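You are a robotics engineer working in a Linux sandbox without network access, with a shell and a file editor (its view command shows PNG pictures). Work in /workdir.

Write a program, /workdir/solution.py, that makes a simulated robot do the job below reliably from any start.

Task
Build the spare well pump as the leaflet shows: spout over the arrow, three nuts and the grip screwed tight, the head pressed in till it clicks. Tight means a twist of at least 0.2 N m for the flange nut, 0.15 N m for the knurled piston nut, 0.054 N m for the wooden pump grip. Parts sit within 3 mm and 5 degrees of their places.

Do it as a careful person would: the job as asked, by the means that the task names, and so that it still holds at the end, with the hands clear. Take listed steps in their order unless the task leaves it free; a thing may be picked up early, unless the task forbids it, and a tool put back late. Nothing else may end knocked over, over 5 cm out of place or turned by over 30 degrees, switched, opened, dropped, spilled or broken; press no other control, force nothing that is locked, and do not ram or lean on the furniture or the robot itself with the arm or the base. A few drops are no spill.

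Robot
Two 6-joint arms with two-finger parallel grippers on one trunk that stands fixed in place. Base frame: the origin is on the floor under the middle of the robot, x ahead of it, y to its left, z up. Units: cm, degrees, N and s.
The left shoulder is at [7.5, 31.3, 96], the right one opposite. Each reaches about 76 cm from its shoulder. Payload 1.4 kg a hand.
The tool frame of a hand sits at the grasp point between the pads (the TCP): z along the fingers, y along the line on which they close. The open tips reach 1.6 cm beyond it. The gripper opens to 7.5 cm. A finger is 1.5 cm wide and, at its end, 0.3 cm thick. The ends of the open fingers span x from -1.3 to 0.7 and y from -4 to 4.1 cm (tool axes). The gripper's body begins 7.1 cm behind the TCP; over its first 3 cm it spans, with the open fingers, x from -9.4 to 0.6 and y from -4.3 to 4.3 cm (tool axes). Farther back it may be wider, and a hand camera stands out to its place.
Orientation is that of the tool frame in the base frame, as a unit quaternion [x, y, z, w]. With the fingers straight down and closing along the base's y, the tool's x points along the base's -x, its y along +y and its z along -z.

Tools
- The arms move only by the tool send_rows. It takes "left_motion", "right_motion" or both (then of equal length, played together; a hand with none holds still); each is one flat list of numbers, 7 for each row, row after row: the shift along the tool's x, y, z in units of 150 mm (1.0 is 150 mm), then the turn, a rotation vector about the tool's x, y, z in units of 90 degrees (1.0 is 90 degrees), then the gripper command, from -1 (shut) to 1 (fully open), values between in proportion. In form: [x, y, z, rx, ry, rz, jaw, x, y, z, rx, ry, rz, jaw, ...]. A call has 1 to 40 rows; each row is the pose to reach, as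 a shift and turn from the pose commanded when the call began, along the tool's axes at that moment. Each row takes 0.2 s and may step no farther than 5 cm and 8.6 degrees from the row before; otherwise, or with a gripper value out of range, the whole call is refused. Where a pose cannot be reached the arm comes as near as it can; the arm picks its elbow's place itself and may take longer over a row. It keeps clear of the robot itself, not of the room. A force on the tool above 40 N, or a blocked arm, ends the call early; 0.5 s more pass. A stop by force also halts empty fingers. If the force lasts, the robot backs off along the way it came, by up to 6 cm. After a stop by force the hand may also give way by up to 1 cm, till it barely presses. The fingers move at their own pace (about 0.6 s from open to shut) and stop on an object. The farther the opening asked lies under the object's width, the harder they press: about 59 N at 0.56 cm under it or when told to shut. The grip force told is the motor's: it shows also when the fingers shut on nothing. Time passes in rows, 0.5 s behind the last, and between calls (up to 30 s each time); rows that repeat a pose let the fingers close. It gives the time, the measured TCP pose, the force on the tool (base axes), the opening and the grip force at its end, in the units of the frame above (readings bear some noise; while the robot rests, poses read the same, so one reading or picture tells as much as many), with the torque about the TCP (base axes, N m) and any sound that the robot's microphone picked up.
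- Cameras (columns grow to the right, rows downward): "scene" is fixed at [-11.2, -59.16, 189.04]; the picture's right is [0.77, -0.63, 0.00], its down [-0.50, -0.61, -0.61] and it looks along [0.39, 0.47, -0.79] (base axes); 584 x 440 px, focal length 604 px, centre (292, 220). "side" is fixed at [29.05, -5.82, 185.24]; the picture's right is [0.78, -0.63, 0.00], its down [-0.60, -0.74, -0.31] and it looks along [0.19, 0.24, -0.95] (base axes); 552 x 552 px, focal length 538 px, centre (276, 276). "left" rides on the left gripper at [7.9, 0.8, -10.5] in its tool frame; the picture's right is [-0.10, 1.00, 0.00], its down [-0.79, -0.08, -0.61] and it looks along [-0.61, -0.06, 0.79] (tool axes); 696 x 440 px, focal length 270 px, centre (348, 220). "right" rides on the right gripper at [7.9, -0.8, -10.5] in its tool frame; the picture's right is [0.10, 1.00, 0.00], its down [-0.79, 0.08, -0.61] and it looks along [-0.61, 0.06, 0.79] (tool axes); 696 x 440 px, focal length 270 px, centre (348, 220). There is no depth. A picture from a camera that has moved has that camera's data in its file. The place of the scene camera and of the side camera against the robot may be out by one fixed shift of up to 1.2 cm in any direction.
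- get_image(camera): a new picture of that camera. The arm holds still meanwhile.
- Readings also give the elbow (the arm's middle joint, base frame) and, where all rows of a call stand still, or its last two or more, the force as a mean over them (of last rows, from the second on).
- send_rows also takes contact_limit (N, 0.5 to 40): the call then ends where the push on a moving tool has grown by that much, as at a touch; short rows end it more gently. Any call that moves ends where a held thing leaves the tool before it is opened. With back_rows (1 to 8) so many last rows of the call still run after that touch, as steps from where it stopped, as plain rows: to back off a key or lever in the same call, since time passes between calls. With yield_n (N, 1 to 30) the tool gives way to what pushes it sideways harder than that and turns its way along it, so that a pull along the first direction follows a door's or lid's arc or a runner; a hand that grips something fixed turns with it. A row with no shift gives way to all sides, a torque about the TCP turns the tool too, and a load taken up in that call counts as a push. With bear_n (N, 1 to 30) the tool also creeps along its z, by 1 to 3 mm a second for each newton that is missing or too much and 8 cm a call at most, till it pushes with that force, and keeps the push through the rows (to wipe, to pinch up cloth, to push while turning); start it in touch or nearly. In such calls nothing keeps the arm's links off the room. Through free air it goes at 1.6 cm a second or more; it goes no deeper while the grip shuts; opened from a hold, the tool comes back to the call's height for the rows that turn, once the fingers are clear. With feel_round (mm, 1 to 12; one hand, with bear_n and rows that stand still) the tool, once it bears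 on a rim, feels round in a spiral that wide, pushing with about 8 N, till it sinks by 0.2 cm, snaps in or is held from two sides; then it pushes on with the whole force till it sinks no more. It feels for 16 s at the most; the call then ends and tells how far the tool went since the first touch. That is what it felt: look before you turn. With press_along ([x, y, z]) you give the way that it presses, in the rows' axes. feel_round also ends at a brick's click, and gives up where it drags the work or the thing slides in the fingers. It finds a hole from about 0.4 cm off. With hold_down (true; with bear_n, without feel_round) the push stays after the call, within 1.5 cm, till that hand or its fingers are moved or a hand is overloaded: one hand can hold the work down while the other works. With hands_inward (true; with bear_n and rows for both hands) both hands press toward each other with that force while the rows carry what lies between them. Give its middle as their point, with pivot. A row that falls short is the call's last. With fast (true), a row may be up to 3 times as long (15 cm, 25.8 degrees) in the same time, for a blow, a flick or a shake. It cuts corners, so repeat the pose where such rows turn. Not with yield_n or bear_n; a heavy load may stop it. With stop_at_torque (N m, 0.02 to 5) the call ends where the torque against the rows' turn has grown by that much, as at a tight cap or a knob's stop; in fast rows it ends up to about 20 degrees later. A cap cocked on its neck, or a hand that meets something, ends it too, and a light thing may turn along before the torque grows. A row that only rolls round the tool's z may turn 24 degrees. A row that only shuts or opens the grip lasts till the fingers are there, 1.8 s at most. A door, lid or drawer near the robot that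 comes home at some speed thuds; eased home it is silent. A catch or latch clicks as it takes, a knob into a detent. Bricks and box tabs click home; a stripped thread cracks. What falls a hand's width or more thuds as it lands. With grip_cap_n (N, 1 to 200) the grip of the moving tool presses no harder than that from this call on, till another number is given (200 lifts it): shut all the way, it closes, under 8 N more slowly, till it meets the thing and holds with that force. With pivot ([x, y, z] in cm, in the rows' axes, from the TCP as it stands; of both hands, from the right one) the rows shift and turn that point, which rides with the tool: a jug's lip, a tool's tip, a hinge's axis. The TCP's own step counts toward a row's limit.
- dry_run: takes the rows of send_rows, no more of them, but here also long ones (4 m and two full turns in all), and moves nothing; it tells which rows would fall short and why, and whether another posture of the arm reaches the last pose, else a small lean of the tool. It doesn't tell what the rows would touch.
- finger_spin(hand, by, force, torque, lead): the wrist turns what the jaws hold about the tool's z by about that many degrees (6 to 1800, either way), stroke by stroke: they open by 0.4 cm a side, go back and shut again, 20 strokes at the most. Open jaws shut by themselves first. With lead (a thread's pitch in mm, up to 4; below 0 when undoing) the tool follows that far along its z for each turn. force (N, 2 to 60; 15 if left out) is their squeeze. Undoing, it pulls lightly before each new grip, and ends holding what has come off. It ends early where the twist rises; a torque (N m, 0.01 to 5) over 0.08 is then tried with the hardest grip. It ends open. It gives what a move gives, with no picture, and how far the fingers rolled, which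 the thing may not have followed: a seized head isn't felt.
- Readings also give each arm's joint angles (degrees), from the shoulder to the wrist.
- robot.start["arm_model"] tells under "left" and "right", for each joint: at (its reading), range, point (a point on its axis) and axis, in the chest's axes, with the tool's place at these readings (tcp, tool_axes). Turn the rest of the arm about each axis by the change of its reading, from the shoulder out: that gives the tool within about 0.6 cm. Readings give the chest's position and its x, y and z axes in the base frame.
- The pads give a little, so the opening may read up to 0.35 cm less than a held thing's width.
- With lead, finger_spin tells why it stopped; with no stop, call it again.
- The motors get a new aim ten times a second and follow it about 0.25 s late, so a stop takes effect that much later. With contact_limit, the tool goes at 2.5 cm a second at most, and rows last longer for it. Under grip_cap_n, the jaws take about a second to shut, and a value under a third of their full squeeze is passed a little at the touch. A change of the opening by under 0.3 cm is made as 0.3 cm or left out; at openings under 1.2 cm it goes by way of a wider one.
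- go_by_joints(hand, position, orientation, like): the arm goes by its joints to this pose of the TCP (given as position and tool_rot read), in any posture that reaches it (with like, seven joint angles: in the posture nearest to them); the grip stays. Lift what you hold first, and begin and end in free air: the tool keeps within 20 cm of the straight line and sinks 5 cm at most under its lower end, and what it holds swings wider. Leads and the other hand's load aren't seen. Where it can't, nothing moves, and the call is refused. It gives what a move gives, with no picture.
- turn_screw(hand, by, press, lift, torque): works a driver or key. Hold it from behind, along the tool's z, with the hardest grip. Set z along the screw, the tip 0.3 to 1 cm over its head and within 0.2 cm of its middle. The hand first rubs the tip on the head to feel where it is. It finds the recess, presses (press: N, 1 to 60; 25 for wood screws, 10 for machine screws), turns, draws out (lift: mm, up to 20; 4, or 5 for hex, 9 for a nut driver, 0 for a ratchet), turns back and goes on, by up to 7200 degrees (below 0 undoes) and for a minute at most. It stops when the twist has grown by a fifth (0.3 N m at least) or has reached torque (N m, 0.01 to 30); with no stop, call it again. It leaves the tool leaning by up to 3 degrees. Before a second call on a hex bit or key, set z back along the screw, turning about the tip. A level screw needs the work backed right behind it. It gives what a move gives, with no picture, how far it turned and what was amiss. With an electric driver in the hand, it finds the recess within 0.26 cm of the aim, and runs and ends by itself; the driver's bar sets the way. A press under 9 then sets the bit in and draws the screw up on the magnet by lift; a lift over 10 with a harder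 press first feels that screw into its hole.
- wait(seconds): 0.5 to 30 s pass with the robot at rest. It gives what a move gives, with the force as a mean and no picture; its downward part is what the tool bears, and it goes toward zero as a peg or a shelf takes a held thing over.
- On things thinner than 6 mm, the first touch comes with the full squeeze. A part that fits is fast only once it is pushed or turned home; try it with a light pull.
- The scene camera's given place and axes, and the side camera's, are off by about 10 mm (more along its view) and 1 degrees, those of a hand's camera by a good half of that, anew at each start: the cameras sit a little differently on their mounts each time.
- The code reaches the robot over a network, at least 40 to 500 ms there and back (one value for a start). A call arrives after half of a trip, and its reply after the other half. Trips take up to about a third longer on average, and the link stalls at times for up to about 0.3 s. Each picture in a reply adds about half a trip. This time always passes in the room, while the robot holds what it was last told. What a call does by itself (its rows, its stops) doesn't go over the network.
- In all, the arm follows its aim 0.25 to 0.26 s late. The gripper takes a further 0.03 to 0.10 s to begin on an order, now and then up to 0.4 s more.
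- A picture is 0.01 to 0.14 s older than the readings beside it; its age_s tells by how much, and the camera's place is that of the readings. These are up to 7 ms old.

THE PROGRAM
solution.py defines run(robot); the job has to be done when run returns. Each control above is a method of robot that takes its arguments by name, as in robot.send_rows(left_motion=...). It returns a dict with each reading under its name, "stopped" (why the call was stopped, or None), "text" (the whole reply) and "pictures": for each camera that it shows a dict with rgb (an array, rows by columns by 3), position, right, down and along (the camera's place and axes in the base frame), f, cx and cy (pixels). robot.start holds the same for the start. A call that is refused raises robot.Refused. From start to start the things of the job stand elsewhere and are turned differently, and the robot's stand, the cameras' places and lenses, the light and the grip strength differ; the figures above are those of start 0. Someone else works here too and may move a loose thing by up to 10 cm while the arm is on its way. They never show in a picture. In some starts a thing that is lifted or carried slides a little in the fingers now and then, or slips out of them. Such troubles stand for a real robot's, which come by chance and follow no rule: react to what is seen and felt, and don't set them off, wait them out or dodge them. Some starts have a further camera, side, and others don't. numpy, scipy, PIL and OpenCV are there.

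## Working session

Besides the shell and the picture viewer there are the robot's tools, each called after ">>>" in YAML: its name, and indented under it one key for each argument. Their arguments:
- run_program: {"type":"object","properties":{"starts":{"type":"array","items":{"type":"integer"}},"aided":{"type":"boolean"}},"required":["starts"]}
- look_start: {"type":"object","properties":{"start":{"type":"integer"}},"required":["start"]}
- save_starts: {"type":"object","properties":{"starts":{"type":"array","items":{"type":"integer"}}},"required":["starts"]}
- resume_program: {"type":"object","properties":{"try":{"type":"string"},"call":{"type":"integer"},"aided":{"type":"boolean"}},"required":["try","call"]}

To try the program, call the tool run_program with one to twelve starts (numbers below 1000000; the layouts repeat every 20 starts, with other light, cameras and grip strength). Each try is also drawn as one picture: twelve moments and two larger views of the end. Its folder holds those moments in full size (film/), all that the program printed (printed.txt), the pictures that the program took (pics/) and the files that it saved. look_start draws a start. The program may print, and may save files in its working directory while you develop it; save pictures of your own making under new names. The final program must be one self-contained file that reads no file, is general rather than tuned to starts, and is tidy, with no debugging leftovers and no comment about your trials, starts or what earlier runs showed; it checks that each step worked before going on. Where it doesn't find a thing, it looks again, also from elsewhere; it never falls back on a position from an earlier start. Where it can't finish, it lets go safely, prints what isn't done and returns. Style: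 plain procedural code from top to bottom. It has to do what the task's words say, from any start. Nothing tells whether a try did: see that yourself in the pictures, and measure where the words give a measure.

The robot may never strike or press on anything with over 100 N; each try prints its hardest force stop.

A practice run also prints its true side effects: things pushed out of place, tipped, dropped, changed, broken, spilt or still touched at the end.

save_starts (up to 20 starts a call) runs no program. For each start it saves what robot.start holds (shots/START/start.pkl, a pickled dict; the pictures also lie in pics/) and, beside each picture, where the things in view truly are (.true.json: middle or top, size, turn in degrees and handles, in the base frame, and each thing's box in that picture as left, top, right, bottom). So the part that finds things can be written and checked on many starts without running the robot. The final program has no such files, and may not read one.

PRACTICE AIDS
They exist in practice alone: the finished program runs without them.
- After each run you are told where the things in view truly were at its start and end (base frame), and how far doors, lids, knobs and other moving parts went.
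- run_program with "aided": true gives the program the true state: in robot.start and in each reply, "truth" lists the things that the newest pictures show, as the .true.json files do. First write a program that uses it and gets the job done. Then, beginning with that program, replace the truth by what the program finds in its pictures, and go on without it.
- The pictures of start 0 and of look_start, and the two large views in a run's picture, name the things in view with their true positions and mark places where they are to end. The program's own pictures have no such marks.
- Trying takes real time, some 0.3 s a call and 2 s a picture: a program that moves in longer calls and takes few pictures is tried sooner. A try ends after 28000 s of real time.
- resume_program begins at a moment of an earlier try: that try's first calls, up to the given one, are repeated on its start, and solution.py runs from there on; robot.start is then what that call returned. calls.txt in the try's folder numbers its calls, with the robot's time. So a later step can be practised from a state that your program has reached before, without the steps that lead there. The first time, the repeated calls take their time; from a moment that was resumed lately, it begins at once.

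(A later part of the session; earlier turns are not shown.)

```bash
cd /workdir && cat src/e_vision.py src/f_find.py src/g_plan.py
```

```text
# ---------------------------------------------------------------- fitting shapes to pictures

def new_view(hand, picture):
    rgb = cv2.GaussianBlur(np.asarray(picture['rgb'], np.float32) / 255, (0, 0), 0.6)
    return SimpleNamespace(hand=hand, rgb=rgb, tone=np.sqrt(rgb), f=picture['f'], T=where(hand + ' lens'),
                           centre=np.array([picture['cx'], picture['cy']]) - 0.5, colours=None,
                           read=dict(world.read), gap=dict(world.gap), hands=both_hands({}), tool=where(hand))


def project(view, points):
    seen = (np.asarray(points, float) - view.T[:3, 3]) @ view.T[:3, :3]
    return seen[..., :2] / np.maximum(seen[..., 2:], 0.5) * view.f + view.centre, seen[..., 2]


def in_picture(view, points):
    pixels, depth = project(view, points)
    return (depth > 2) & (pixels > 3).all(-1) & (pixels < 2 * view.centre - 3).all(-1)


def sample(image, pixels):
    columns = np.rint(pixels[..., 0]).astype(int).clip(0, image.shape[1] - 1)
    return np.rint(pixels[..., 1]).astype(int).clip(0, image.shape[0] - 1), columns


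def trace(view, body, T, index):
    """Edge points of a shape in the picture, with their outward normals."""
    points = apply(T, body.at[index])
    pixels, depth = project(view, points)
    along = project(view, points + body.along[index] @ T[:3, :3].T)[0] - pixels
    normals = unit(np.c_[-along[:, 1], along[:, 0]])
    outward = project(view, points + 0.01 * (body.face1 + body.face2)[index] @ T[:3, :3].T)[0] - pixels
    normals *= np.where((normals * outward).sum(1) < 0, -1, 1)[:, None]
    slope = np.c_[normals, -(normals * (pixels - view.centre)).sum(1) / view.f] @ view.T[:3, :3].T
    slope *= (view.f / depth)[:, None]
    return SimpleNamespace(points=points, pixels=pixels, depth=depth, normals=normals, length=norm(along),
                           rows=np.c_[slope, np.cross(points, slope)], colour=body.colour[index])


def facing_edges(view, body, T):
    """The edge points that face the camera, and which of them lie on a solid's outline."""
    toward = apply(inverse(T), view.T[:3, 3]) - body.at
    first, second = (toward * body.face1).sum(1) > 0, (toward * body.face2).sum(1) > 0
    index = np.nonzero((first != second) | (first & body.sharp))[0]
    index = index[in_picture(view, apply(T, body.at[index]))]
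    return index, (first != second)[index]


def visible_edges(view, targets, bodies):
    """For each (shape, pose) target, those of its edge points that nothing hides or crowds."""
    found = [facing_edges(view, body, T) for body, T in targets]
    edges = [trace(view, body, T, index) for (body, T), (index, _) in zip(targets, found)]
    points = np.vstack([e.points for e in edges])
    aside = np.vstack([unit(e.rows[:, :3]) * (1.5 * e.depth / view.f)[:, None] for e in edges])
    eye = view.T[:3, 3]
    blocked = hidden(eye, points, bodies)
    for side in (1, -1):
        free = np.nonzero(~blocked)[0]
        blocked[free] = hidden(eye, points[free] + side * aside[free] + 0.8 * unit(eye - points[free]), bodies)
    blocked = np.split(blocked, np.cumsum([len(index) for index, _ in found])[:-1])
    return [(index[~b], outline[~b]) for (index, outline), b in zip(found, blocked)]


def find_edges(view, edge, outline, spread):
    """How far outward the likeliest edge lies from each point, in pixels, and how clear it is."""
    reach = int(2.2 * spread + 5)
    steps = np.arange(-reach, reach + 1.0)
    line = edge.pixels[:, None] + steps[:, None] * edge.normals[:, None]
    aside = 1.2 * edge.normals[:, None, ::-1] * (-1, 1)
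    tones = sum(cv2.remap(view.tone, (line + k * aside).astype(np.float32), None, cv2.INTER_LINEAR,
                          borderMode=cv2.BORDER_REPLICATE) for k in (-1, 0, 1)) / 3
    rise = norm(tones[:, 2:] - tones[:, :-2])
    before, here, after = rise[:, 1:-3], rise[:, 2:-2], rise[:, 3:-1]
    clear = (here / 0.08).clip(0, 1) ** 2 * ((here >= after) & (here > before))
    if view.colours is not None:
        rows, columns = sample(view.tone, line)
        own = view.colours[rows, columns, edge.colour[:, None]]
        beyond = np.where(edge.colour[:, None] == WOOD, view.colours[rows, columns, TABLE], 1 - own)
        fits = np.maximum(own[:, :-6], own[:, 1:-5]) * np.maximum(beyond[:, 6:], beyond[:, 5:-1])
        floor = 0.3 if spread < 2.5 else 0.03
        clear = clear * np.where((outline & (edge.colour != STEEL))[:, None], floor + (1 - floor) * fits, floor)
    best = (np.sqrt(here * clear) * np.exp(-0.5 * (steps[3:-3] / (1.5 * spread)) ** 2)).argmax(1)
    i = np.arange(len(best))
    a, b, c = before[i, best], here[i, best], after[i, best]
    return steps[3:-3][best] + (0.5 * (a - c) / np.minimum(a - 2 * b + c, -1e-6)).clip(-0.5, 0.5), clear[i, best]


def scene_bodies(known, change=np.zeros(UNKNOWNS)):
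    bodies = [(SHAPES[name], locate(name, change, known)[0]) for name in world.frames if name in SHAPES]
    return bodies + both_hands(known, change)


def both_hands(known, change=np.zeros(UNKNOWNS)):
    return [body for hand in HANDS for body in hand_bodies(locate(hand, change, known)[0], world.gap[hand])]


def fit(view, names):
    """Fits the named things and the camera's own fingers to a picture, without changing the filter yet."""
    targets = [(name, SHAPES[name], np.eye(4)) for name in names]
    targets += [(view.hand, FINGERS[side], shift(y=side * world.gap[view.hand] / 2)) for side in (1, -1)]
    change, spreads, report = np.zeros(UNKNOWNS), {}, {}
    for attempt in range(30):
        known = {}
        view.T, lens_rows = locate(view.hand + ' lens', change, known)
        placed = [(body, locate(name, change, known)[0] @ offset) for name, body, offset in targets]
        if attempt % 3 == 0:
            visible = visible_edges(view, placed, scene_bodies(known, change))
        information, pull = np.zeros((UNKNOWNS, UNKNOWNS)), np.zeros(UNKNOWNS)
        for i, ((name, _, _), (body, T), (index, outline)) in enumerate(zip(targets, placed, visible)):
            if name in HANDS:
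                index = index[outline & (body.at[index, 2] > -4.6)]
                outline = np.ones(len(index), bool)
            if len(index) < 8:
                continue
            edge, J = trace(view, body, T, index), known[name][1] - lens_rows
            if i not in spreads:
                spreads[i] = min(40, 1.5 * np.sqrt(np.mean((edge.rows @ J @ world.doubt @ J.T * edge.rows).sum(1))) + 1.5)
            misses, clear = find_edges(view, edge, outline, spreads[i])
            share = np.minimum(edge.length / 6, 1)
            weights = clear * share * min(1, 40 / share.sum()) / (1 + (misses / (0.8 * spreads[i])) ** 2) ** 2
            weights /= 0.3 ** 2 + (0.015 * view.f / edge.depth) ** 2 + (0.15 * (spreads[i] - 1)) ** 2
            rows = edge.rows * weights[:, None]
            information += J.T @ (rows.T @ edge.rows) @ J
            pull += J.T @ (rows.T @ misses)
            report[name] = judge(view, edge, outline, misses, clear)
        update = np.linalg.solve(np.eye(UNKNOWNS) + world.doubt @ information, world.doubt @ (pull + information @ change))
        if attempt >= 4 and attempt % 3 == 1 and max(spreads.values(), default=1) <= 1:
            return update, information, report
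        change, spreads = update, {i: max(1, 0.72 * spread) for i, spread in spreads.items()}
    return change, information, report


def judge(view, edge, outline, misses, clear):
    """How many pixels of a thing's edges are in view, the share of them that is met, and of the right colour."""
    met = (np.abs(misses) < 1 + 0.04 * view.f / edge.depth) & (clear > 0.1)
    painted = outline & (edge.colour != STEEL)
    tint = 1.0
    if view.colours is not None and painted.any():
        inside = sample(view.tone, edge.pixels[painted] - 2 * edge.normals[painted])
        tint = np.average(view.colours[inside + (edge.colour[painted],)], weights=edge.length[painted])
    return SimpleNamespace(size=edge.length.sum(), met=np.average(met, weights=edge.length), tint=tint)


def poor(verdict):
    return verdict.size > 20 and verdict.met + min(verdict.tint, 0.45) < 0.95


def digest(view):
    """Corrects the filter by a picture, leaving out what isn't where it should be; tells how each thing fits."""
    names = [name for name in world.frames if name in SHAPES and name not in world.covered]
    change, information, report = fit(view, names)
    misfits = {name: report[name] for name in names if name in report and poor(report[name])}
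    if misfits:
        change, information, report = fit(view, [name for name in names if name not in misfits])
    commit(change, information)
    view.T, view.hands = where(view.hand + ' lens'), both_hands({})
    return {**report, **misfits}


def digest_again(views):
    """Goes through earlier pictures once more, for things that have been found in them since."""
    now, reports = (dict(world.read), world.gap), []
    for view in views:
        for hand in HANDS:
            note_pose(hand, view.read[hand])
        world.gap = view.gap
        reports.append(digest(view))
    for hand in HANDS:
        note_pose(hand, now[0][hand])
    world.gap = now[1]
    return reports


# ---------------------------------------------------------------- finding things by their colours

# Against the board's colour, in logarithms: mean and spread of red/green, blue/green and green; correlation; weight.
PALETTE = ((WOOD, 0.00, 0.00, -0.05, 0.029, 0.038, 0.30, -0.26, 4.0),
           (TABLE, 0.12, -0.06, -0.49, 0.038, 0.054, 0.30, -0.48, 3.0),
           (DARK, -0.02, 0.08, -1.30, 0.053, 0.096, 0.45, -0.63, 0.14),
           (DARK, -0.12, 0.23, -1.00, 0.037, 0.039, 0.48, -0.29, 0.85),
           (BLUE, -0.24, 0.46, -0.92, 0.106, 0.114, 0.45, -0.85, 0.12),
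           (BLUE, -0.54, 0.68, -0.85, 0.160, 0.090, 0.45, -0.85, 0.84),
           (BRASS, 0.22, -0.88, -0.79, 0.084, 0.431, 0.40, -0.77, 0.49),
           (BRASS, 0.13, -0.70, -0.49, 0.049, 0.182, 0.40, -0.57, 0.35),
           (BRASS, -0.02, -0.27, 0.09, 0.071, 0.277, 0.30, -0.69, 0.12),
           (LEATHER, 0.31, -0.17, -1.12, 0.101, 0.109, 0.42, -0.61, 1.0),
           (HANDLE, 0.26, -0.23, -0.73, 0.060, 0.111, 0.35, -0.71, 1.0))
# For each part: its main colour, a point deep inside that colour, and the radius of its base.
MARKS = {'foot': (DARK, (0, 0, 1.4), 6.0), 'gasket': (DARK, (0, 3.8, 0.15), 4.0), 'barrel': (BLUE, (0, 0, 4), 3.0),
         'poppet': (BRASS, (0, 0, 1.7), 0.9), 'nut1': (DARK, (0, 0, 0.8), 0.8), 'nut2': (DARK, (0, 0, 0.8), 0.8),
         'piston': (BRASS, (0, 0, 0.7), 2.05), 'seal': (LEATHER, (0, 0, 0.7), 2.15), 'knurl': (BRASS, (0, 0, 1.3), 1.2),
         'head': (BLUE, (0, 0, 0.8), 2.1), 'grip': (HANDLE, (0, 0, 2.77), 1.0)}


def grid(xs, ys, z):
    return level(np.stack(np.meshgrid(xs, ys, indexing='ij'), -1).reshape(-1, 2), z)


def paint(view):
    """Gives each pixel its chances of being of each colour, with the board's wood as the reference."""
    if 'board' in world.frames:
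        points, band = apply(where('board'), grid(np.arange(-14, 15), np.arange(-40, 41), 0)), (40, 90)
    else:
        points, band = grid(np.arange(32, 70), np.arange(-30, 45), BOARD_TOP), (60, 90)
    points = points[in_picture(view, points)]
    points = points[~hidden(view.T[:3, 3], points, view.hands + obstacles())]
    logs = np.log(view.rgb + 0.02)
    logs = np.stack([logs[..., 0] - logs[..., 1], logs[..., 2] - logs[..., 1], logs[..., 1]], -1)
    if len(points) > 40:
        wood = logs[sample(logs, project(view, points)[0])]
        low, high = np.percentile(wood[:, 2], band)
        wood = np.median(wood[(wood[:, 2] >= low) & (wood[:, 2] <= high)], 0)
        if view.hand not in world.wood or norm((wood - world.wood[view.hand])[:2]) < 0.08:
            world.wood[view.hand] = wood
    logs -= world.wood.get(view.hand, np.float32((0.15, -0.3, -0.3)))
    view.colours = np.zeros(logs.shape[:2] + (8,), np.float32)
    view.colours[..., STEEL] = 0.02
    for colour, *mean, red, blue, green, link, weight in PALETTE:
        r, b, g = np.moveaxis((logs - np.float32(mean)) / np.float32((red, blue, green)), -1, 0)
        away = ((r * r - 2 * link * r * b + b * b) / (1 - link ** 2) + g * g).clip(max=60)
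        view.colours[..., colour] += np.exp(-0.5 * away) * (weight / (15.75 * red * blue * green * (1 - link ** 2) ** 0.5))
    view.colours /= view.colours.sum(-1, keepdims=True)


def uncovered(view, bodies):
    """A picture that is 0 where the bodies are and 1 elsewhere."""
    free = np.ones(view.rgb.shape[:2], np.uint8)
    for body, T in bodies:
        for solid in body.solids:
            pixels, depth = project(view, apply(T, solid.corners))
            if depth.max() > 2 and solid.colour not in (WOOD, STEEL):
                cv2.fillConvexPoly(free, cv2.convexHull(np.rint(pixels).astype(np.int32)), 0)
    free = cv2.erode(free, np.ones((3, 3)))
    free[[0, -1]] = free[:, [0, -1]] = 0
    return free.astype(np.float32)


def find_board(view):
    xs, ys = np.arange(15.0, 95), np.arange(-70.0, 85)
    pixels = sample(view.rgb, project(view, grid(xs, ys, BOARD_TOP))[0])
    plan = ((2 * view.colours[..., WOOD] - 1) * uncovered(view, view.hands))[pixels].reshape(len(xs), len(ys))
    best = (300, None)
    for angle in range(-24, 25, 4):
        cells = apply(turn(Z, -angle), grid(np.arange(-25, 26), np.arange(-46, 47), 0))
        pattern = ((np.abs(cells[:, 0]) < 16) & (np.abs(cells[:, 1]) < 42)).reshape(51, 93).astype(np.float32)
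        _, score, _, (j, i) = cv2.minMaxLoc(cv2.matchTemplate(plan, pattern, cv2.TM_CCORR))
        if score > best[0]:
            best = (score, shift(xs[i + 25], ys[j + 46], BOARD_TOP) @ turn(Z, angle))
    if best[1] is not None:
        set_frame('board', None, best[1], (3, 3, 0.01, 0.02, 0.02, 3))
    return best[1] is not None


def inside_board(points):
    """How far points lie inside the board's edge, seen from above."""
    local = apply(inverse(where('board')), points)
    return np.minimum(16 - np.abs(local[..., 0]), 42 - np.abs(local[..., 1]))


def ground(points):
    return np.where(inside_board(points) > 0, BOARD_TOP, TABLE_TOP) if 'board' in world.frames else BOARD_TOP


def rests(name):
    """The ways a part may lie on a level top: the turn of each, and the height of its origin over the top."""
    headings = {'foot': 24, 'gasket': 24, 'barrel': 24, 'grip': 12}.get(name, 1)
    ways = [(turn(Z, 360 * i / headings), 0.8 if name == 'gasket' else 0.0) for i in range(headings)]
    if name == 'knurl':
        ways += [(turn(Z, heading) @ turn(Y, 90), 1.2) for heading in range(0, 180, 20)]
    if name == 'piston':
        ways += [(turn(Z, heading) @ turn(Y, 96), 2.05) for heading in range(0, 360, 15)]
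    if name == 'seal':
        ways += [(turn(Z, heading) @ turn(Y, 28), 1.0) for heading in range(0, 360, 90)]
    return ways


def match(body, T, moves, masked_views, slack):
    """For each move of a shape, how well its colours begin at its outline, give or take some slack."""
    total, count = np.zeros(len(moves)), np.full(len(moves), 4.0)
    for view, mask in masked_views:
        index, outline = facing_edges(view, body, T)
        index = index[outline & (body.colour[index] != STEEL)]
        edge, eye = trace(view, body, T, index[::len(index) // 70 + 1]), view.T[:3, 3]
        outward = unit(edge.rows[:, :3]) * (slack + 1.6 * edge.depth / view.f)[:, None]
        outer = ~hidden(eye, eye + 2 * (edge.points + outward - eye), [(body, T)])
        inside, outside = (sample(mask, project(view, (edge.points + side * outward)[outer] + moves[:, None])[0])
                           for side in (-1, 1))
        seen, colours = mask[inside] * mask[outside], (edge.colour[outer],)
        total += ((view.colours[inside + colours] - view.colours[outside + colours]) * seen).sum(1)
        count += seen.sum(1)
    return total / count


def find_lens(hand, views):
    """Finds roughly how a camera sits on its mount, from where its own fingers show."""
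    axes = LENS[hand][:3, :3]
    moves = np.vstack([grid(*[np.arange(-1.8, 1.8, 0.12)] * 2, depth) for depth in np.arange(-2.4, 2.5, 0.4)])
    scores = -0.01 * ((moves / (0.5, 0.5, 0.8)) ** 2).sum(1)
    for view in views:
        for side, finger in FINGERS.items():
            scores += match(finger, view.tool @ shift(y=side * view.gap[hand] / 2), moves @ (view.tool[:3, :3] @ axes).T,
                            [(view, uncovered(view, []))], 0.03)
    rows = (where(hand)[:3, :3] @ axes).T @ point_rows(hand, where(hand)[:3, 3], hand + ' lens')
    learn(rows, moves[scores.argmax()], (0.07, 0.07, 0.3))


def scan(name, views, masks):
    """Likely poses of a part on the board or the table, as (score, pose), by the match of its outline."""
    colour, core, base = MARKS[name]
    spacing, body = 0.8 if base >= 3 else 0.35, SHAPES[name]
    spots = apply(where('board'), grid(np.arange(-22, 24, spacing), np.arange(-60, 60, spacing), 0))
    spots = spots[inside_board(spots) > (-2 if base >= 3 else -20)]
    found, heights = [], {}
    for way, lift in rests(name):
        heights.setdefault(round(lift + apply(way, core)[2], 1), []).append(way @ shift(*-np.array(core)))
    for height, ways in heights.items():
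        spots[:, 2] = ground(spots) + height
        pixels = [sample(view.rgb, project(view, spots)[0]) for view in views]
        seen = np.array([mask[p] for mask, p in zip(masks, pixels)])
        votes = sum(view.colours[p + (colour,)] * s for view, p, s in zip(views, pixels, seen)) / (seen.sum(0) + 0.3)
        left = np.nonzero(votes > 0.4)[0]
        for _ in range(20):
            if not len(left):
                break
            near = norm(spots[left] - spots[left[votes[left].argmax()]]) < 3 + base
            group, left = left[near], left[~near]
            middle = spots[group].mean(0)
            order = np.argsort([norm(view.T[:3, 3] - middle) / (s[group].mean() + 0.01) for view, s in zip(views, seen)])
            best = [(views[i], masks[i]) for i in order[:3]]
            for way in ways if len(group) * spacing ** 2 > 0.15 * base ** 2 else ():
                scores = match(body, shift(*middle) @ way, spots[group] - middle, best, 0.5 * spacing - 0.1)
                found.append((scores.max(), shift(*spots[group[scores.argmax()]]) @ way, best))
    found.sort(key=lambda entry: -entry[0])
    moves, finer = spacing * grid(np.linspace(-1, 1, 7), np.linspace(-1, 1, 7), 0), []
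    for _, T, best in found[:8]:
        for angle in (-6, -3, 0, 3, 6) if base >= 3 else (0,):
            turned = turn(Z, angle, apply(T, core)) @ T
            scores = match(body, turned, moves, best, 0.08)
            finer.append((scores.max(), shift(*moves[scores.argmax()]) @ turned))
    return finer


def lay(name, T):
    """Enters a part that was found lying at about this pose."""
    core = apply(T, MARKS[name][1])
    set_frame(name, None, T, np.zeros(6))
    edgy = abs(inside_board(core)) < MARKS[name][2] and name not in ('foot', 'gasket', 'barrel')
    tilt = (12 if name == 'seal' else 3) if edgy else 0.2 if T[2, 2] > 0.99 else 3
    loosen(name, (0.4, 0.4, 0.5 if edgy else 0.3 if name == 'gasket' else 0.03, tilt, tilt, 6), shift(*core))


def search(names, views):
    """Finds those of the named parts that the views show, the clearest one first."""
    for name in names:
        world.frames.pop(name, None)
    parts = [(SHAPES[name], where(name)) for name in world.frames if name in SHAPES]
    masks = [uncovered(view, parts + view.hands) for view in views]
    entries = sorted(((score, name, T) for name in names for score, T in scan(name, views, masks)), key=lambda e: -e[0])
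    taken = []
    for score, name, T in entries:
        core = apply(T, MARKS[name][1])
        if score > 0.35 and name not in world.frames and (not taken or distance(core[None], taken)[0] > 0.5):
            lay(name, T)
            taken.append((SHAPES[name], T))
            world.scores[name] = score



# ---------------------------------------------------------------- keeping clear

LEAFLET = shape([loft(level(rectangle(16.5, 45, -23, 23), -1.2), level(rectangle(31, 45, -23, 23), 27), WOOD)], 50.0)
# Balls that cover the gripper's body, its wrist and its camera: x, y, z and radius.
BALLS = np.array([(x, y, -8.2, 2.2) for x in (-7.4, -4.3, -1.2) for y in (-2.3, 2.3)]
                 + [(-4.4, 0, -12, 3.2), (-4.4, 0, -16.6, 3.6), (-8.5, 0, -16.6, 4.2), (0.5, 0, -11, 1.0),
                    (3, 0, -11, 0.8), (5.5, 0, -11, 0.8), (8.5, 0.8, -11.2, 1.6)])


def hand_balls(hand, poses, gap):
    """Middles and radii of balls that cover a hand and its forearm, for many poses."""
    points = [apply(shift(y=side * gap / 2), FINGERS[side].at[::3]) for side in (1, -1)]
    points += [[(x, side * (gap / 2 + 2.4), z) for x in (-9.3, -6, -2.5, 0.9) for z in (-6, -9)] for side in (1, -1)]
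    points = np.vstack(points)
    radii = np.r_[0.7 * np.clip(-(points[:, 2] + 1) / 5, 0, 1), BALLS[:, 3], np.full(5, 4.5)]
    points = np.vstack([points, BALLS[:, :3] * (1, SIDE[hand], 1)])
    middles = points @ poses[:, :3, :3].transpose(0, 2, 1) + poses[:, None, :3, 3]
    return np.concatenate([middles, forearm(hand, poses)], 1), radii


def carried(hand):
    return [name for name in PARTS if name in world.frames and world.frames[name].parent == hand]


def obstacles(skip=()):
    bodies = [(SHAPES[name], where(name)) for name in PARTS if name in world.frames and name not in skip]
    return bodies + ([(LEAFLET, where('board'))] if 'board' in world.frames else [])


def clearance(hand, poses, gap, bodies, load=(), other=None):
    """For each pose, how far a hand and its load are from the top, the bodies, the other hand and the end of reach."""
    poses = np.array(poses)
    readings = poses @ (inverse(where(hand)) @ shift(*world.errors[hand][18:]) @ world.read[hand])
    readings[:, :3, 3] -= world.errors[hand][18:]
    result = joints(hand, readings)[1] / 2 - 1
    reached = result > -1
    if reached.any():
        poses = poses[reached]
        middles, radii = hand_balls(hand, poses, gap)
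        if len(load):
            middles = np.concatenate([middles, load @ poses[:, :3, :3].transpose(0, 2, 1) + poses[:, None, :3, 3]], 1)
            radii = np.r_[radii, np.zeros(len(load))]
        points = middles.reshape(-1, 3)
        free = np.minimum(distance(points, bodies, 8.5), points[:, 2] - ground(points) + 0.3)
        if other is not None:
            free = np.minimum(free, distance_to_hand(points, OTHER[hand], other))
        result[reached] = np.minimum(result[reached], (free.reshape(len(poses), -1) - radii).min(1))
    return result


def distance_to_hand(points, hand, T):
    middles, radii = hand_balls(hand, T[None], world.gap[hand])
    result = distance(points, hand_bodies(T, world.gap[hand]), 8.5)
    for middle, radius in zip(middles[0][radii > 0.75], radii[radii > 0.75]):
        result = np.minimum(result, norm(points - middle) - radius)
    return result


def load_points(hand):
    points = [apply(world.frames[name].T, SHAPES[name].at[::5]) for name in carried(hand)]
    return np.vstack(points) if points else ()


def natural(hand, T, back, up, share):
    """A pose drawn back and up from T, and turned by some share toward the arm's own direction."""
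    out = unit((T[:3, 3] - shoulder(hand)) * (1, 1, 0))
    point = T[:3, 3] - back * out + up * Z
    pitch = between(T[:3, 2], -Z)
    easy = aim(point, bearing(out), pitch if carried(hand) else max(pitch, 45))
    T = shift(*point - T[:3, 3]) @ T
    return T @ pose(share * step_of(inverse(T) @ easy))


def find_way(hand, goal, gap):
    """Poses by which a hand gets to a goal without touching anything, or None."""
    start, bodies, load, other = where(hand), obstacles(carried(hand)), load_points(hand), where(OTHER[hand])
    ends = clearance(hand, [start, goal], gap, bodies, load, other) - 0.25
    chance, ways = np.random.default_rng(1), [[start, goal]]
    for i in range(300):
        size = 3 + i / 12
        vias = [natural(hand, T, *chance.uniform((-0.2, 0, -0.5), 1).clip(min=(-1, 0, 0)) * (size, size, 1))
                for T in (start, goal)]
        ways.append([start] + (vias, vias[:1], vias[1:], vias)[i % 4] + [goal])
    for way in ways:
        poses = [start] + [T for a, b in zip(way, way[1:]) for T in glide(a, b, 1.5, 6.0)]
        gone = np.r_[0, np.cumsum(norm(np.diff([T[:3, 3] for T in poses], axis=0)))]
        need = np.minimum(2.0, np.minimum(ends[0] + 0.15 * gone, ends[1] + 0.15 * (gone[-1] - gone)))
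        if (clearance(hand, poses[::4], gap, bodies, load, other) >= need[::4]).all():
            if (clearance(hand, poses, gap, bodies, load, other) >= need).all():
                return way[1:]
    return None
```

```bash
cd /workdir && cat src/h_move.py src/i_handle.py src/j_screw.py
```

```text
# ---------------------------------------------------------------- moving and looking

TRIM_LIMIT = np.array([1.5, 1.5, 1.5, 4, 4, 4])


def note(reply):
    world.reply = reply
    for hand in HANDS:
        note_pose(hand, read_pose(reply, hand))
        world.gap[hand] = reply[hand + '_finger_gap']


def send(legs, **options):
    """Plays rows of (commanded pose, opening) for one hand or both, and tells whether all of them ran."""
    motion = {}
    for hand, rows in legs.items():
        back = inverse(world.sent[hand])
        motion[hand + '_motion'] = [float(value) for T, gap in rows
                                    for value in (*step_of(back @ T) / (15, 15, 15, 90, 90, 90), 2 * gap / OPEN - 1)]
    reply = world.robot.send_rows(**motion, **options)
    note(reply)
    done = not reply['stopped'] and 'out of reach' not in reply['text']
    for hand, rows in legs.items():
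        world.sent[hand], world.jaw[hand] = rows[-1]
        if not done or 'bear_n' in options:
            world.sent[hand], world.trim[hand] = world.read[hand], np.eye(4)
    return done


def command(hand, T):
    return reading_for(hand, T) @ world.trim[hand]


def go(hand, T, gap=None, step=2.0, **options):
    """Moves a hand straight to a pose."""
    gap = world.jaw[hand] if gap is None else gap
    rows = [(P, gap) for P in glide(world.sent[hand], command(hand, T), step, 8.2)]
    return all(send({hand: rows[i:i + 40]}, **options) for i in range(0, len(rows), 40))


def miss(hand, T):
    """How far a hand is from a pose, with 8 degrees counted as a centimetre."""
    step = step_of(inverse(where(hand)) @ T)
    return max(norm(step[:3]), norm(step[3:]) / 8)


def settle(hand, T, marks, tolerance, upward=0.4):
    """Moves through free air until the marks, given in the tool's axes, truly are where the pose T puts them."""
    for _ in range(8):
        go(hand, T)
        misses = apply(T, marks) - apply(where(hand), marks)
        if norm(misses * (1, 1, upward)).max() < tolerance:
            break
        step = step_of(inverse(where(hand)) @ T)
        trim = step_of(world.trim[hand]) + step * (0.9 if norm(step[:3]) > 0.3 else 0.4)
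        world.trim[hand] = pose(trim.clip(-TRIM_LIMIT, TRIM_LIMIT))


def set_jaws(hand, gap, rows=1, **options):
    send({hand: [(world.sent[hand], min(gap, OPEN))] * rows}, **options)


def travel(hand, goal, gap=None):
    """Takes a hand through free air to a pose."""
    way = find_way(hand, goal, world.gap[hand] if gap is None else max(gap, world.gap[hand]))
    if way is None:
        raise Trouble(f'the {hand} hand finds no free way')
    if not carried(hand):
        world.trim[hand] = np.eye(4)
    for T in way:
        if not go(hand, T, gap, 4.0):
            raise Trouble(f'the {hand} hand was stopped on its way')


def park(hand):
    T = aim((27, 38 * SIDE[hand], 101), -10 * SIDE[hand], 20)
    if miss(hand, T) > 3:
        travel(hand, T)


def make_room(hand, goal):
    """Parks the other hand if it is idle and near to where this one is going."""
    other = OTHER[hand]
    middles, radii = hand_balls(hand, np.array([goal, goal @ shift(z=-4)]), OPEN)
    free = distance_to_hand(middles.reshape(-1, 3), other, where(other)).reshape(2, -1) - radii
    if free.min() < 3.9 and not carried(other):
        park(other)


def picture(hand):
    view = new_view(hand, world.robot.get_image(camera=hand)['pictures'][hand])
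    paint(view)
    return view


def look(hand):
    view = picture(hand)
    view.report = digest(view)
    return view


def watch(hand, point, partner):
    """Sets a hand's camera on a point, looking across the line of sight of the partner hand at the given pose."""
    poses = [aim(point, heading, pitch) @ shift(-1.5, 0, -far)
             for heading in range(-120, 121, 10) for pitch in (35, 50, 65, 80) for far in (7, 11, 15, 20)]
    free = clearance(hand, poses, OPEN, obstacles(), other=partner)
    bodies = hand_bodies(partner, world.gap[OTHER[hand]]) + obstacles(carried(OTHER[hand]))
    sight = unit((point - apply(partner, LENS[OTHER[hand]][:3, 3])) * (1, 1, 0))
    best = (-9, None)
    for T, room in zip(poses, free):
        if room > 2:
            eye = apply(T, LENS[hand][:3, 3])
            way = unit(point - eye)
            marks = point - 1.2 * way + np.outer((-0.5, 0, 0.5), np.cross(way, Z)) + 0.3 * Z
            score = (1 - abs(way @ sight) - 0.5 * abs(way[2] + 0.4) - hidden(eye, marks, bodies).mean()
                     - 0.03 * norm(point - eye) + 0.1 * min(room, 5) - 0.002 * miss(hand, T))
            best = max(best, (score, T), key=lambda entry: entry[0])
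    if best[1] is None:
        raise Trouble(f'the {hand} hand finds no place to watch from')
    if miss(hand, best[1]) > 2:
        travel(hand, best[1], OPEN)


# ---------------------------------------------------------------- the survey

LOOKOUTS = (((30, 10, 106), 0, 18, 0.0), ((34, 15, 100), 35, 10, OPEN), ((38, 28, 100), 0, 15, 0.0),
            ((36, 22, 101), -65, 18, OPEN))


def face_arrow(views):
    """Turns the foot's model round if its white arrow shows on the other side."""
    scores = []
    for T in (where('foot'), where('foot') @ turn(Z, 180)):
        arrow, plate = (apply(T, level([(3.8, -y), (3.8, y), (4.3, -y / 2), (4.3, y / 2)], 1.45)) for y in (0.4, 4))
        score = 0
        for view in views:
            seen = in_picture(view, arrow) & ~hidden(view.T[:3, 3], arrow, view.hands + [(SHAPES['foot'], T)])
            light, dark = (view.tone[sample(view.tone, project(view, points)[0])].min(1) for points in (arrow, plate))
            score += (light[seen] - np.median(dark) - 0.12).sum()
        scores.append(score)
    if scores[1] > scores[0]:
        lay('foot', where('foot') @ turn(Z, 180))


def look_round():
    views = []
    for hand in sorted(HANDS, key=lambda h: -where(h)[1, 3] * SIDE[h]):
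        park(hand)
    for hand, s in SIDE.items():
        for (x, y, z), heading, pitch, gap in LOOKOUTS:
            travel(hand, aim((x, y * s, z), heading * s, pitch), gap)
            views.append(picture(hand))
        park(hand)
    return views


def survey(views):
    if not any(find_board(view) for view in views):
        raise Trouble('the board is not to be seen')
    for hand in HANDS:
        find_lens(hand, [view for view in views if view.hand == hand])
    digest_again(views)
    for view in views:
        paint(view)
    search(('foot', 'barrel', 'gasket', 'head', 'grip'), views)
    face_arrow(views)
    digest_again(views)
    search(('piston', 'poppet', 'knurl', 'seal', 'nut1', 'nut2'), views)
    return digest_again(views)


def begin(robot):
    world.robot, world.reply = robot, robot.start
    start_filter(robot.start)
    world.sent, world.jaw = dict(world.read), dict.fromkeys(HANDS, OPEN)
    world.trim = {hand: np.eye(4) for hand in HANDS}


# ---------------------------------------------------------------- taking and placing

# For each part: the height on it where the pads take it, its width there, how far out on the pads, and the squeeze.
HOLDS = {'gasket': (0.15, 6.16, 1.2, 12), 'poppet': (2.8, 1.26, 1.15, 25), 'barrel': (10.6, 5.56, 0.0, 200),
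         'nut1': (1.1, 2.62, 1.0, 25), 'nut2': (1.1, 2.62, 1.0, 25), 'piston': (14.2, 0.78, 0.3, 200),
         'seal': (1.25, 4.24, 1.15, 15), 'knurl': (1.8, 2.4, 0.7, 30), 'head': (1.2, 5.76, 0.8, 200),
         'grip': (2.77, 2.16, 0.2, 200)}


def pads(name):
    return np.array([0.15, 0, HOLDS[name][2]])


def opening(name):
    return min(HOLDS[name][1] + 1.8, OPEN)


def hold_on(name, heading, pitch):
    """The tool's pose in a part's own frame when it holds that part."""
    return aim((0, 0, HOLDS[name][0]), heading, pitch) @ shift(*-pads(name))


def heading_of(T):
    return wrap(bearing(T[:3, 1]) - 90)


def upright(hold, point, heading):
    """The tool's pose when a part, held as given, stands upright on a point."""
    return shift(*point) @ turn(Z, heading - heading_of(hold)) @ hold


def choose_hold(name, hands, pitches, rate):
    """The hand and the hold that suit best, both where a part lies and by rate(hand, holds) for what comes after."""
    T, bodies = where(name), obstacles([name])
    headings = (90, -90) if name in ('gasket', 'grip') else range(0, 360, 10)
    holds = [hold_on(name, heading, pitch) for pitch in pitches for heading in headings]
    wish = np.repeat(0.04 * np.abs(np.array(pitches) - pitches[0]) / 5, len(headings))
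    best = (0, None, None)
    for hand in hands:
        poses = [T @ hold for hold in holds]
        free = np.min([clearance(hand, [move(P) for P in poses], opening(name), bodies) + extra for move, extra in
                       ((lambda P: P, 0.3), (lambda P: P @ shift(z=-4), -0.3), (lambda P: shift(z=3) @ P, -0.3))], 0)
        good = np.nonzero(free > 0.45)[0]
        if len(good):
            reach = np.array([min(joints(hand, poses[i])[1], 30) for i in good])
            scores = np.minimum(free[good], 1.2) + reach / 60 - wish[good]
            scores = scores + np.minimum(rate(hand, [holds[i] for i in good]), 2) * 2
            best = max(best, (scores.max(), hand, holds[good[scores.argmax()]]), key=lambda entry: entry[0])
    return best[1:]


def take_hold(hand, name):
    """Shuts the jaws on a part, which then rides with the hand, centred between the pads."""
    _, width, _, squeeze = HOLDS[name]
    if name == 'gasket':
        set_jaws(hand, width - 0.8, 3)
        SHAPES[name] = gasket_shape(world.gap[hand] / width)
    else:
        set_jaws(hand, 0.0, 3, grip_cap_n=squeeze)
        if abs(world.gap[hand] + 0.2 - width) > 0.5:
            return False
    loosen(name, (0.06, 0.4, 0.06, 3, 1, 3), where(hand) @ shift(*pads(name)))
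    attach(name, hand)
    for _ in range(2):
        across = where(hand)[:3, 1]
        points = apply(where(name), [(0, 0, HOLDS[name][0] + along) for along in (-0.6, 0.6)])
        learn([across @ point_rows(name, point, hand) for point in points], (where(hand)[:3, 3] - points) @ across,
              (0.05, 0.05))
    return True


def let_go(hand, name, parent=None):
    attach(name, parent)
    set_jaws(hand, opening(name), 2, grip_cap_n=200)
    SHAPES['gasket'] = gasket_shape(1.0)
    loosen(name, (0.1, 0.1, 0.1, 1, 1, 1))


def slacken(hand, name, amount=1.0):
    """Allows that a part has slid or swung between the pads."""
    loosen(name, np.array((0.15, 0.02, 0.15, 0.4, 4, 0.4)) * amount, where(hand) @ shift(*pads(name)))


def reach(hand, name, hold, gap):
    """Brings the open fingers round a part, looking on the way."""
    travel(hand, where(name) @ hold @ shift(z=-4), gap)
    look(hand)
    go(hand, where(name) @ hold @ shift(z=-1.5))
    look(hand)
    settle(hand, where(name) @ hold, [pads(name)], 0.13, 1.0)


def pick(hand, name, hold):
    make_room(hand, where(name) @ hold)
    reach(hand, name, hold, opening(name))
    if not take_hold(hand, name):
        raise Trouble(f'the {name} is not between the fingers')
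    go(hand, shift(z=3) @ where(hand))
    slacken(hand, name)
    look(hand)


# ---------------------------------------------------------------- fitting parts together

# For each part: what it goes on, where on that it enters, how far the hand lowers it, and how far down it ends.
SEATS = {'gasket': ('foot', (0, 0, STUD_TOP), 2.9, 2.9), 'poppet': ('foot', (0, 0, FLANGE_TOP), 1.54, 1.54),
         'barrel': ('foot', (0, 0, STUD_TOP), 2.6, 2.6), 'nut1': ('foot', (0, -STUD_Y, STUD_TOP), 0.8, 1.8),
         'nut2': ('foot', (0, STUD_Y, STUD_TOP), 0.8, 1.8), 'piston': ('barrel', (0, 0, BARREL_HEIGHT), 10.0, 10.2),
         'seal': ('piston', (0, 0, ROD_TOP), 6.7, 15.1), 'knurl': ('piston', (0, 0, ROD_TOP), 6.6, 14.8),
         'head': ('piston', (0, 0, ROD_TOP), 6.7, 7.1), 'grip': ('piston', (0, 0, ROD_TOP), 0.6, 1.3)}


def entry(name):
    return apply(where(SEATS[name][0]), SEATS[name][1])


def seat(name, depth, doubt):
    """Enters a part as sitting at some depth on its seat."""
    base, point = SEATS[name][:2]
    set_frame(name, base, shift(*point) @ shift(z=-depth), doubt)


def over_seat(name, hold, heading, height):
    """The tool's pose when a part, held as given, is at some height over its entry, the fingers toward heading."""
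    T = upright(hold, entry(name) + height * Z, heading)
    if name in ('gasket', 'barrel', 'grip'):
        period = 360 if name == 'barrel' else 180
        skew = bearing(where('foot')[:3, 0]) - bearing((T @ inverse(hold))[:3, 0])
        T = turn(Z, (skew + period / 2) % period - period / 2, entry(name)) @ T
    return T


def held_at(name, heading, height):
    return over_seat(name, inverse(world.frames[name].T), heading, height)


def holes(name):
    """The points of a held part that have to meet their counterparts, in the tool's axes."""
    ys = (STUD_Y, -STUD_Y) if name in ('gasket', 'barrel') else (0,)
    return apply(world.frames[name].T, [(0, y, 0) for y in ys])


def look_both(hand):
    look(OTHER[hand])
    return look(hand)


def enter(hand, name, heading, tolerance, depth=0.7):
    """Lines a held part up over its seat with both cameras and lets it in by the first few millimetres."""
    for _ in range(5):
        for _ in range(5):
            settle(hand, held_at(name, heading, 0.35), holes(name), 0.8 * tolerance)
            look_both(hand)
            misses = apply(held_at(name, heading, 0.35), holes(name)) - apply(where(hand), holes(name))
            if norm(misses * (1, 1, 0.3)).max() < tolerance:
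                break
        go(hand, held_at(name, heading, -depth), step=0.15)
        slacken(hand, name)
        look_both(hand)
        if (apply(where(hand), holes(name))[:, 2] < entry(name)[2] - 0.3).all():
            return
        go(hand, shift(z=0.8) @ where(hand), step=0.3)
        slacken(hand, name)
        look_both(hand)
    raise Trouble(f'the {name} does not go in')


def fetch(name, hands, pitches, headings):
    """Takes a part and brings it over its seat, with the other hand's camera on it; gives hand and heading."""
    bodies = obstacles([name, SEATS[name][0]] if SEATS[name][0] == 'piston' else [name])

    def rates(hand, holds):
        return np.array([np.min([clearance(hand, [over_seat(name, hold, heading * SIDE[hand], height) for hold in holds],
                                           opening(name), bodies) + extra for height, extra in ((2, 0), (-SEATS[name][2], 0.8))], 0)
                         - 0.02 * i for i, heading in enumerate(headings)])

    hand, hold = choose_hold(name, hands, pitches, lambda hand, holds: rates(hand, holds).max(0))
    if hand is None:
        raise Trouble(f'the {name} is out of reach')
    heading = headings[rates(hand, [hold]).argmax()] * SIDE[hand]
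    pick(hand, name, hold)
    travel(hand, held_at(name, heading, 2))
    watch(OTHER[hand], entry(name), where(hand))
    slacken(hand, name)
    look_both(hand)
    return hand, heading


def withdraw(hand):
    world.trim[hand] = np.eye(4)
    go(hand, where(hand) @ shift(z=-4))


def put_in(name, pitches, headings, tolerance):
    hand, heading = fetch(name, HANDS, pitches, headings)
    enter(hand, name, heading, tolerance)
    go(hand, held_at(name, heading, -SEATS[name][2]), step=0.4)
    let_go(hand, name, 'foot')
    withdraw(hand)
    loosen(name, (0.1, 0.1, 0.3, 1, 1, 1))
    look_both(hand)


# ---------------------------------------------------------------- screwing

def find_on_seat(name, views):
    """Finds how far down its stud or rod a part sits, and lets it ride with that from now on."""
    base, point, _, end = SEATS[name]
    depths = np.arange(end - 2.2, end + 0.3, 0.05)
    scores = match(SHAPES[name], where(base) @ shift(*point), -np.outer(depths, Z),
                   [(view, uncovered(view, view.hands)) for view in views], 0.05)
    seat(name, depths[scores.argmax()], (0.03, 0.03, 0.1, 1, 1, 0.1))
    return scores.max() > 0.2


def plan_strokes(hand, name, point, pitches, bodies, other=None):
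    """The hold and the widest free range of headings for turning a part that stands on a point."""
    best, headings, gap = None, np.arange(130, -131, -5), HOLDS[name][1] + 1.4
    for pitch in pitches:
        hold = hold_on(name, 0, pitch)
        poses = np.array([upright(hold, point + 0.5 * Z, heading) for heading in headings])
        free = clearance(hand, poses, gap, bodies, other=other) > 0.6
        calm = np.abs(np.diff(joints(hand, poses)[0][:, :3], axis=0)).max(1) < 7
        run = 0
        for i, good in enumerate(free[1:] & free[:-1] & calm):
            run = min(run + 5, 100) if good else 0
            if run >= 20 and (best is None or run > best.first - best.last):
                best = SimpleNamespace(name=name, hold=hold, point=point, first=headings[i + 1] + run, last=headings[i + 1])
    if best is None:
        raise Trouble(f'the {hand} hand has no room to turn the {name}')
    return best


def sweep(hand, job, start, end, gap, count):
    """Rows that work the jaws and then take a hand round the job's axis, easing in and out."""
    shares = (1 - np.cos(np.linspace(0, np.pi, count + 1))) / 2
    return [(command(hand, upright(job.hold, job.point, start + share * (end - start))), gap) for share in shares]


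def stroke_rows(hand, job, bite, count):
    width = HOLDS[job.name][1]
    return sweep(hand, job, job.first, job.last, width - bite, count) + sweep(hand, job, job.last, job.first, width + 1.4, count)
```

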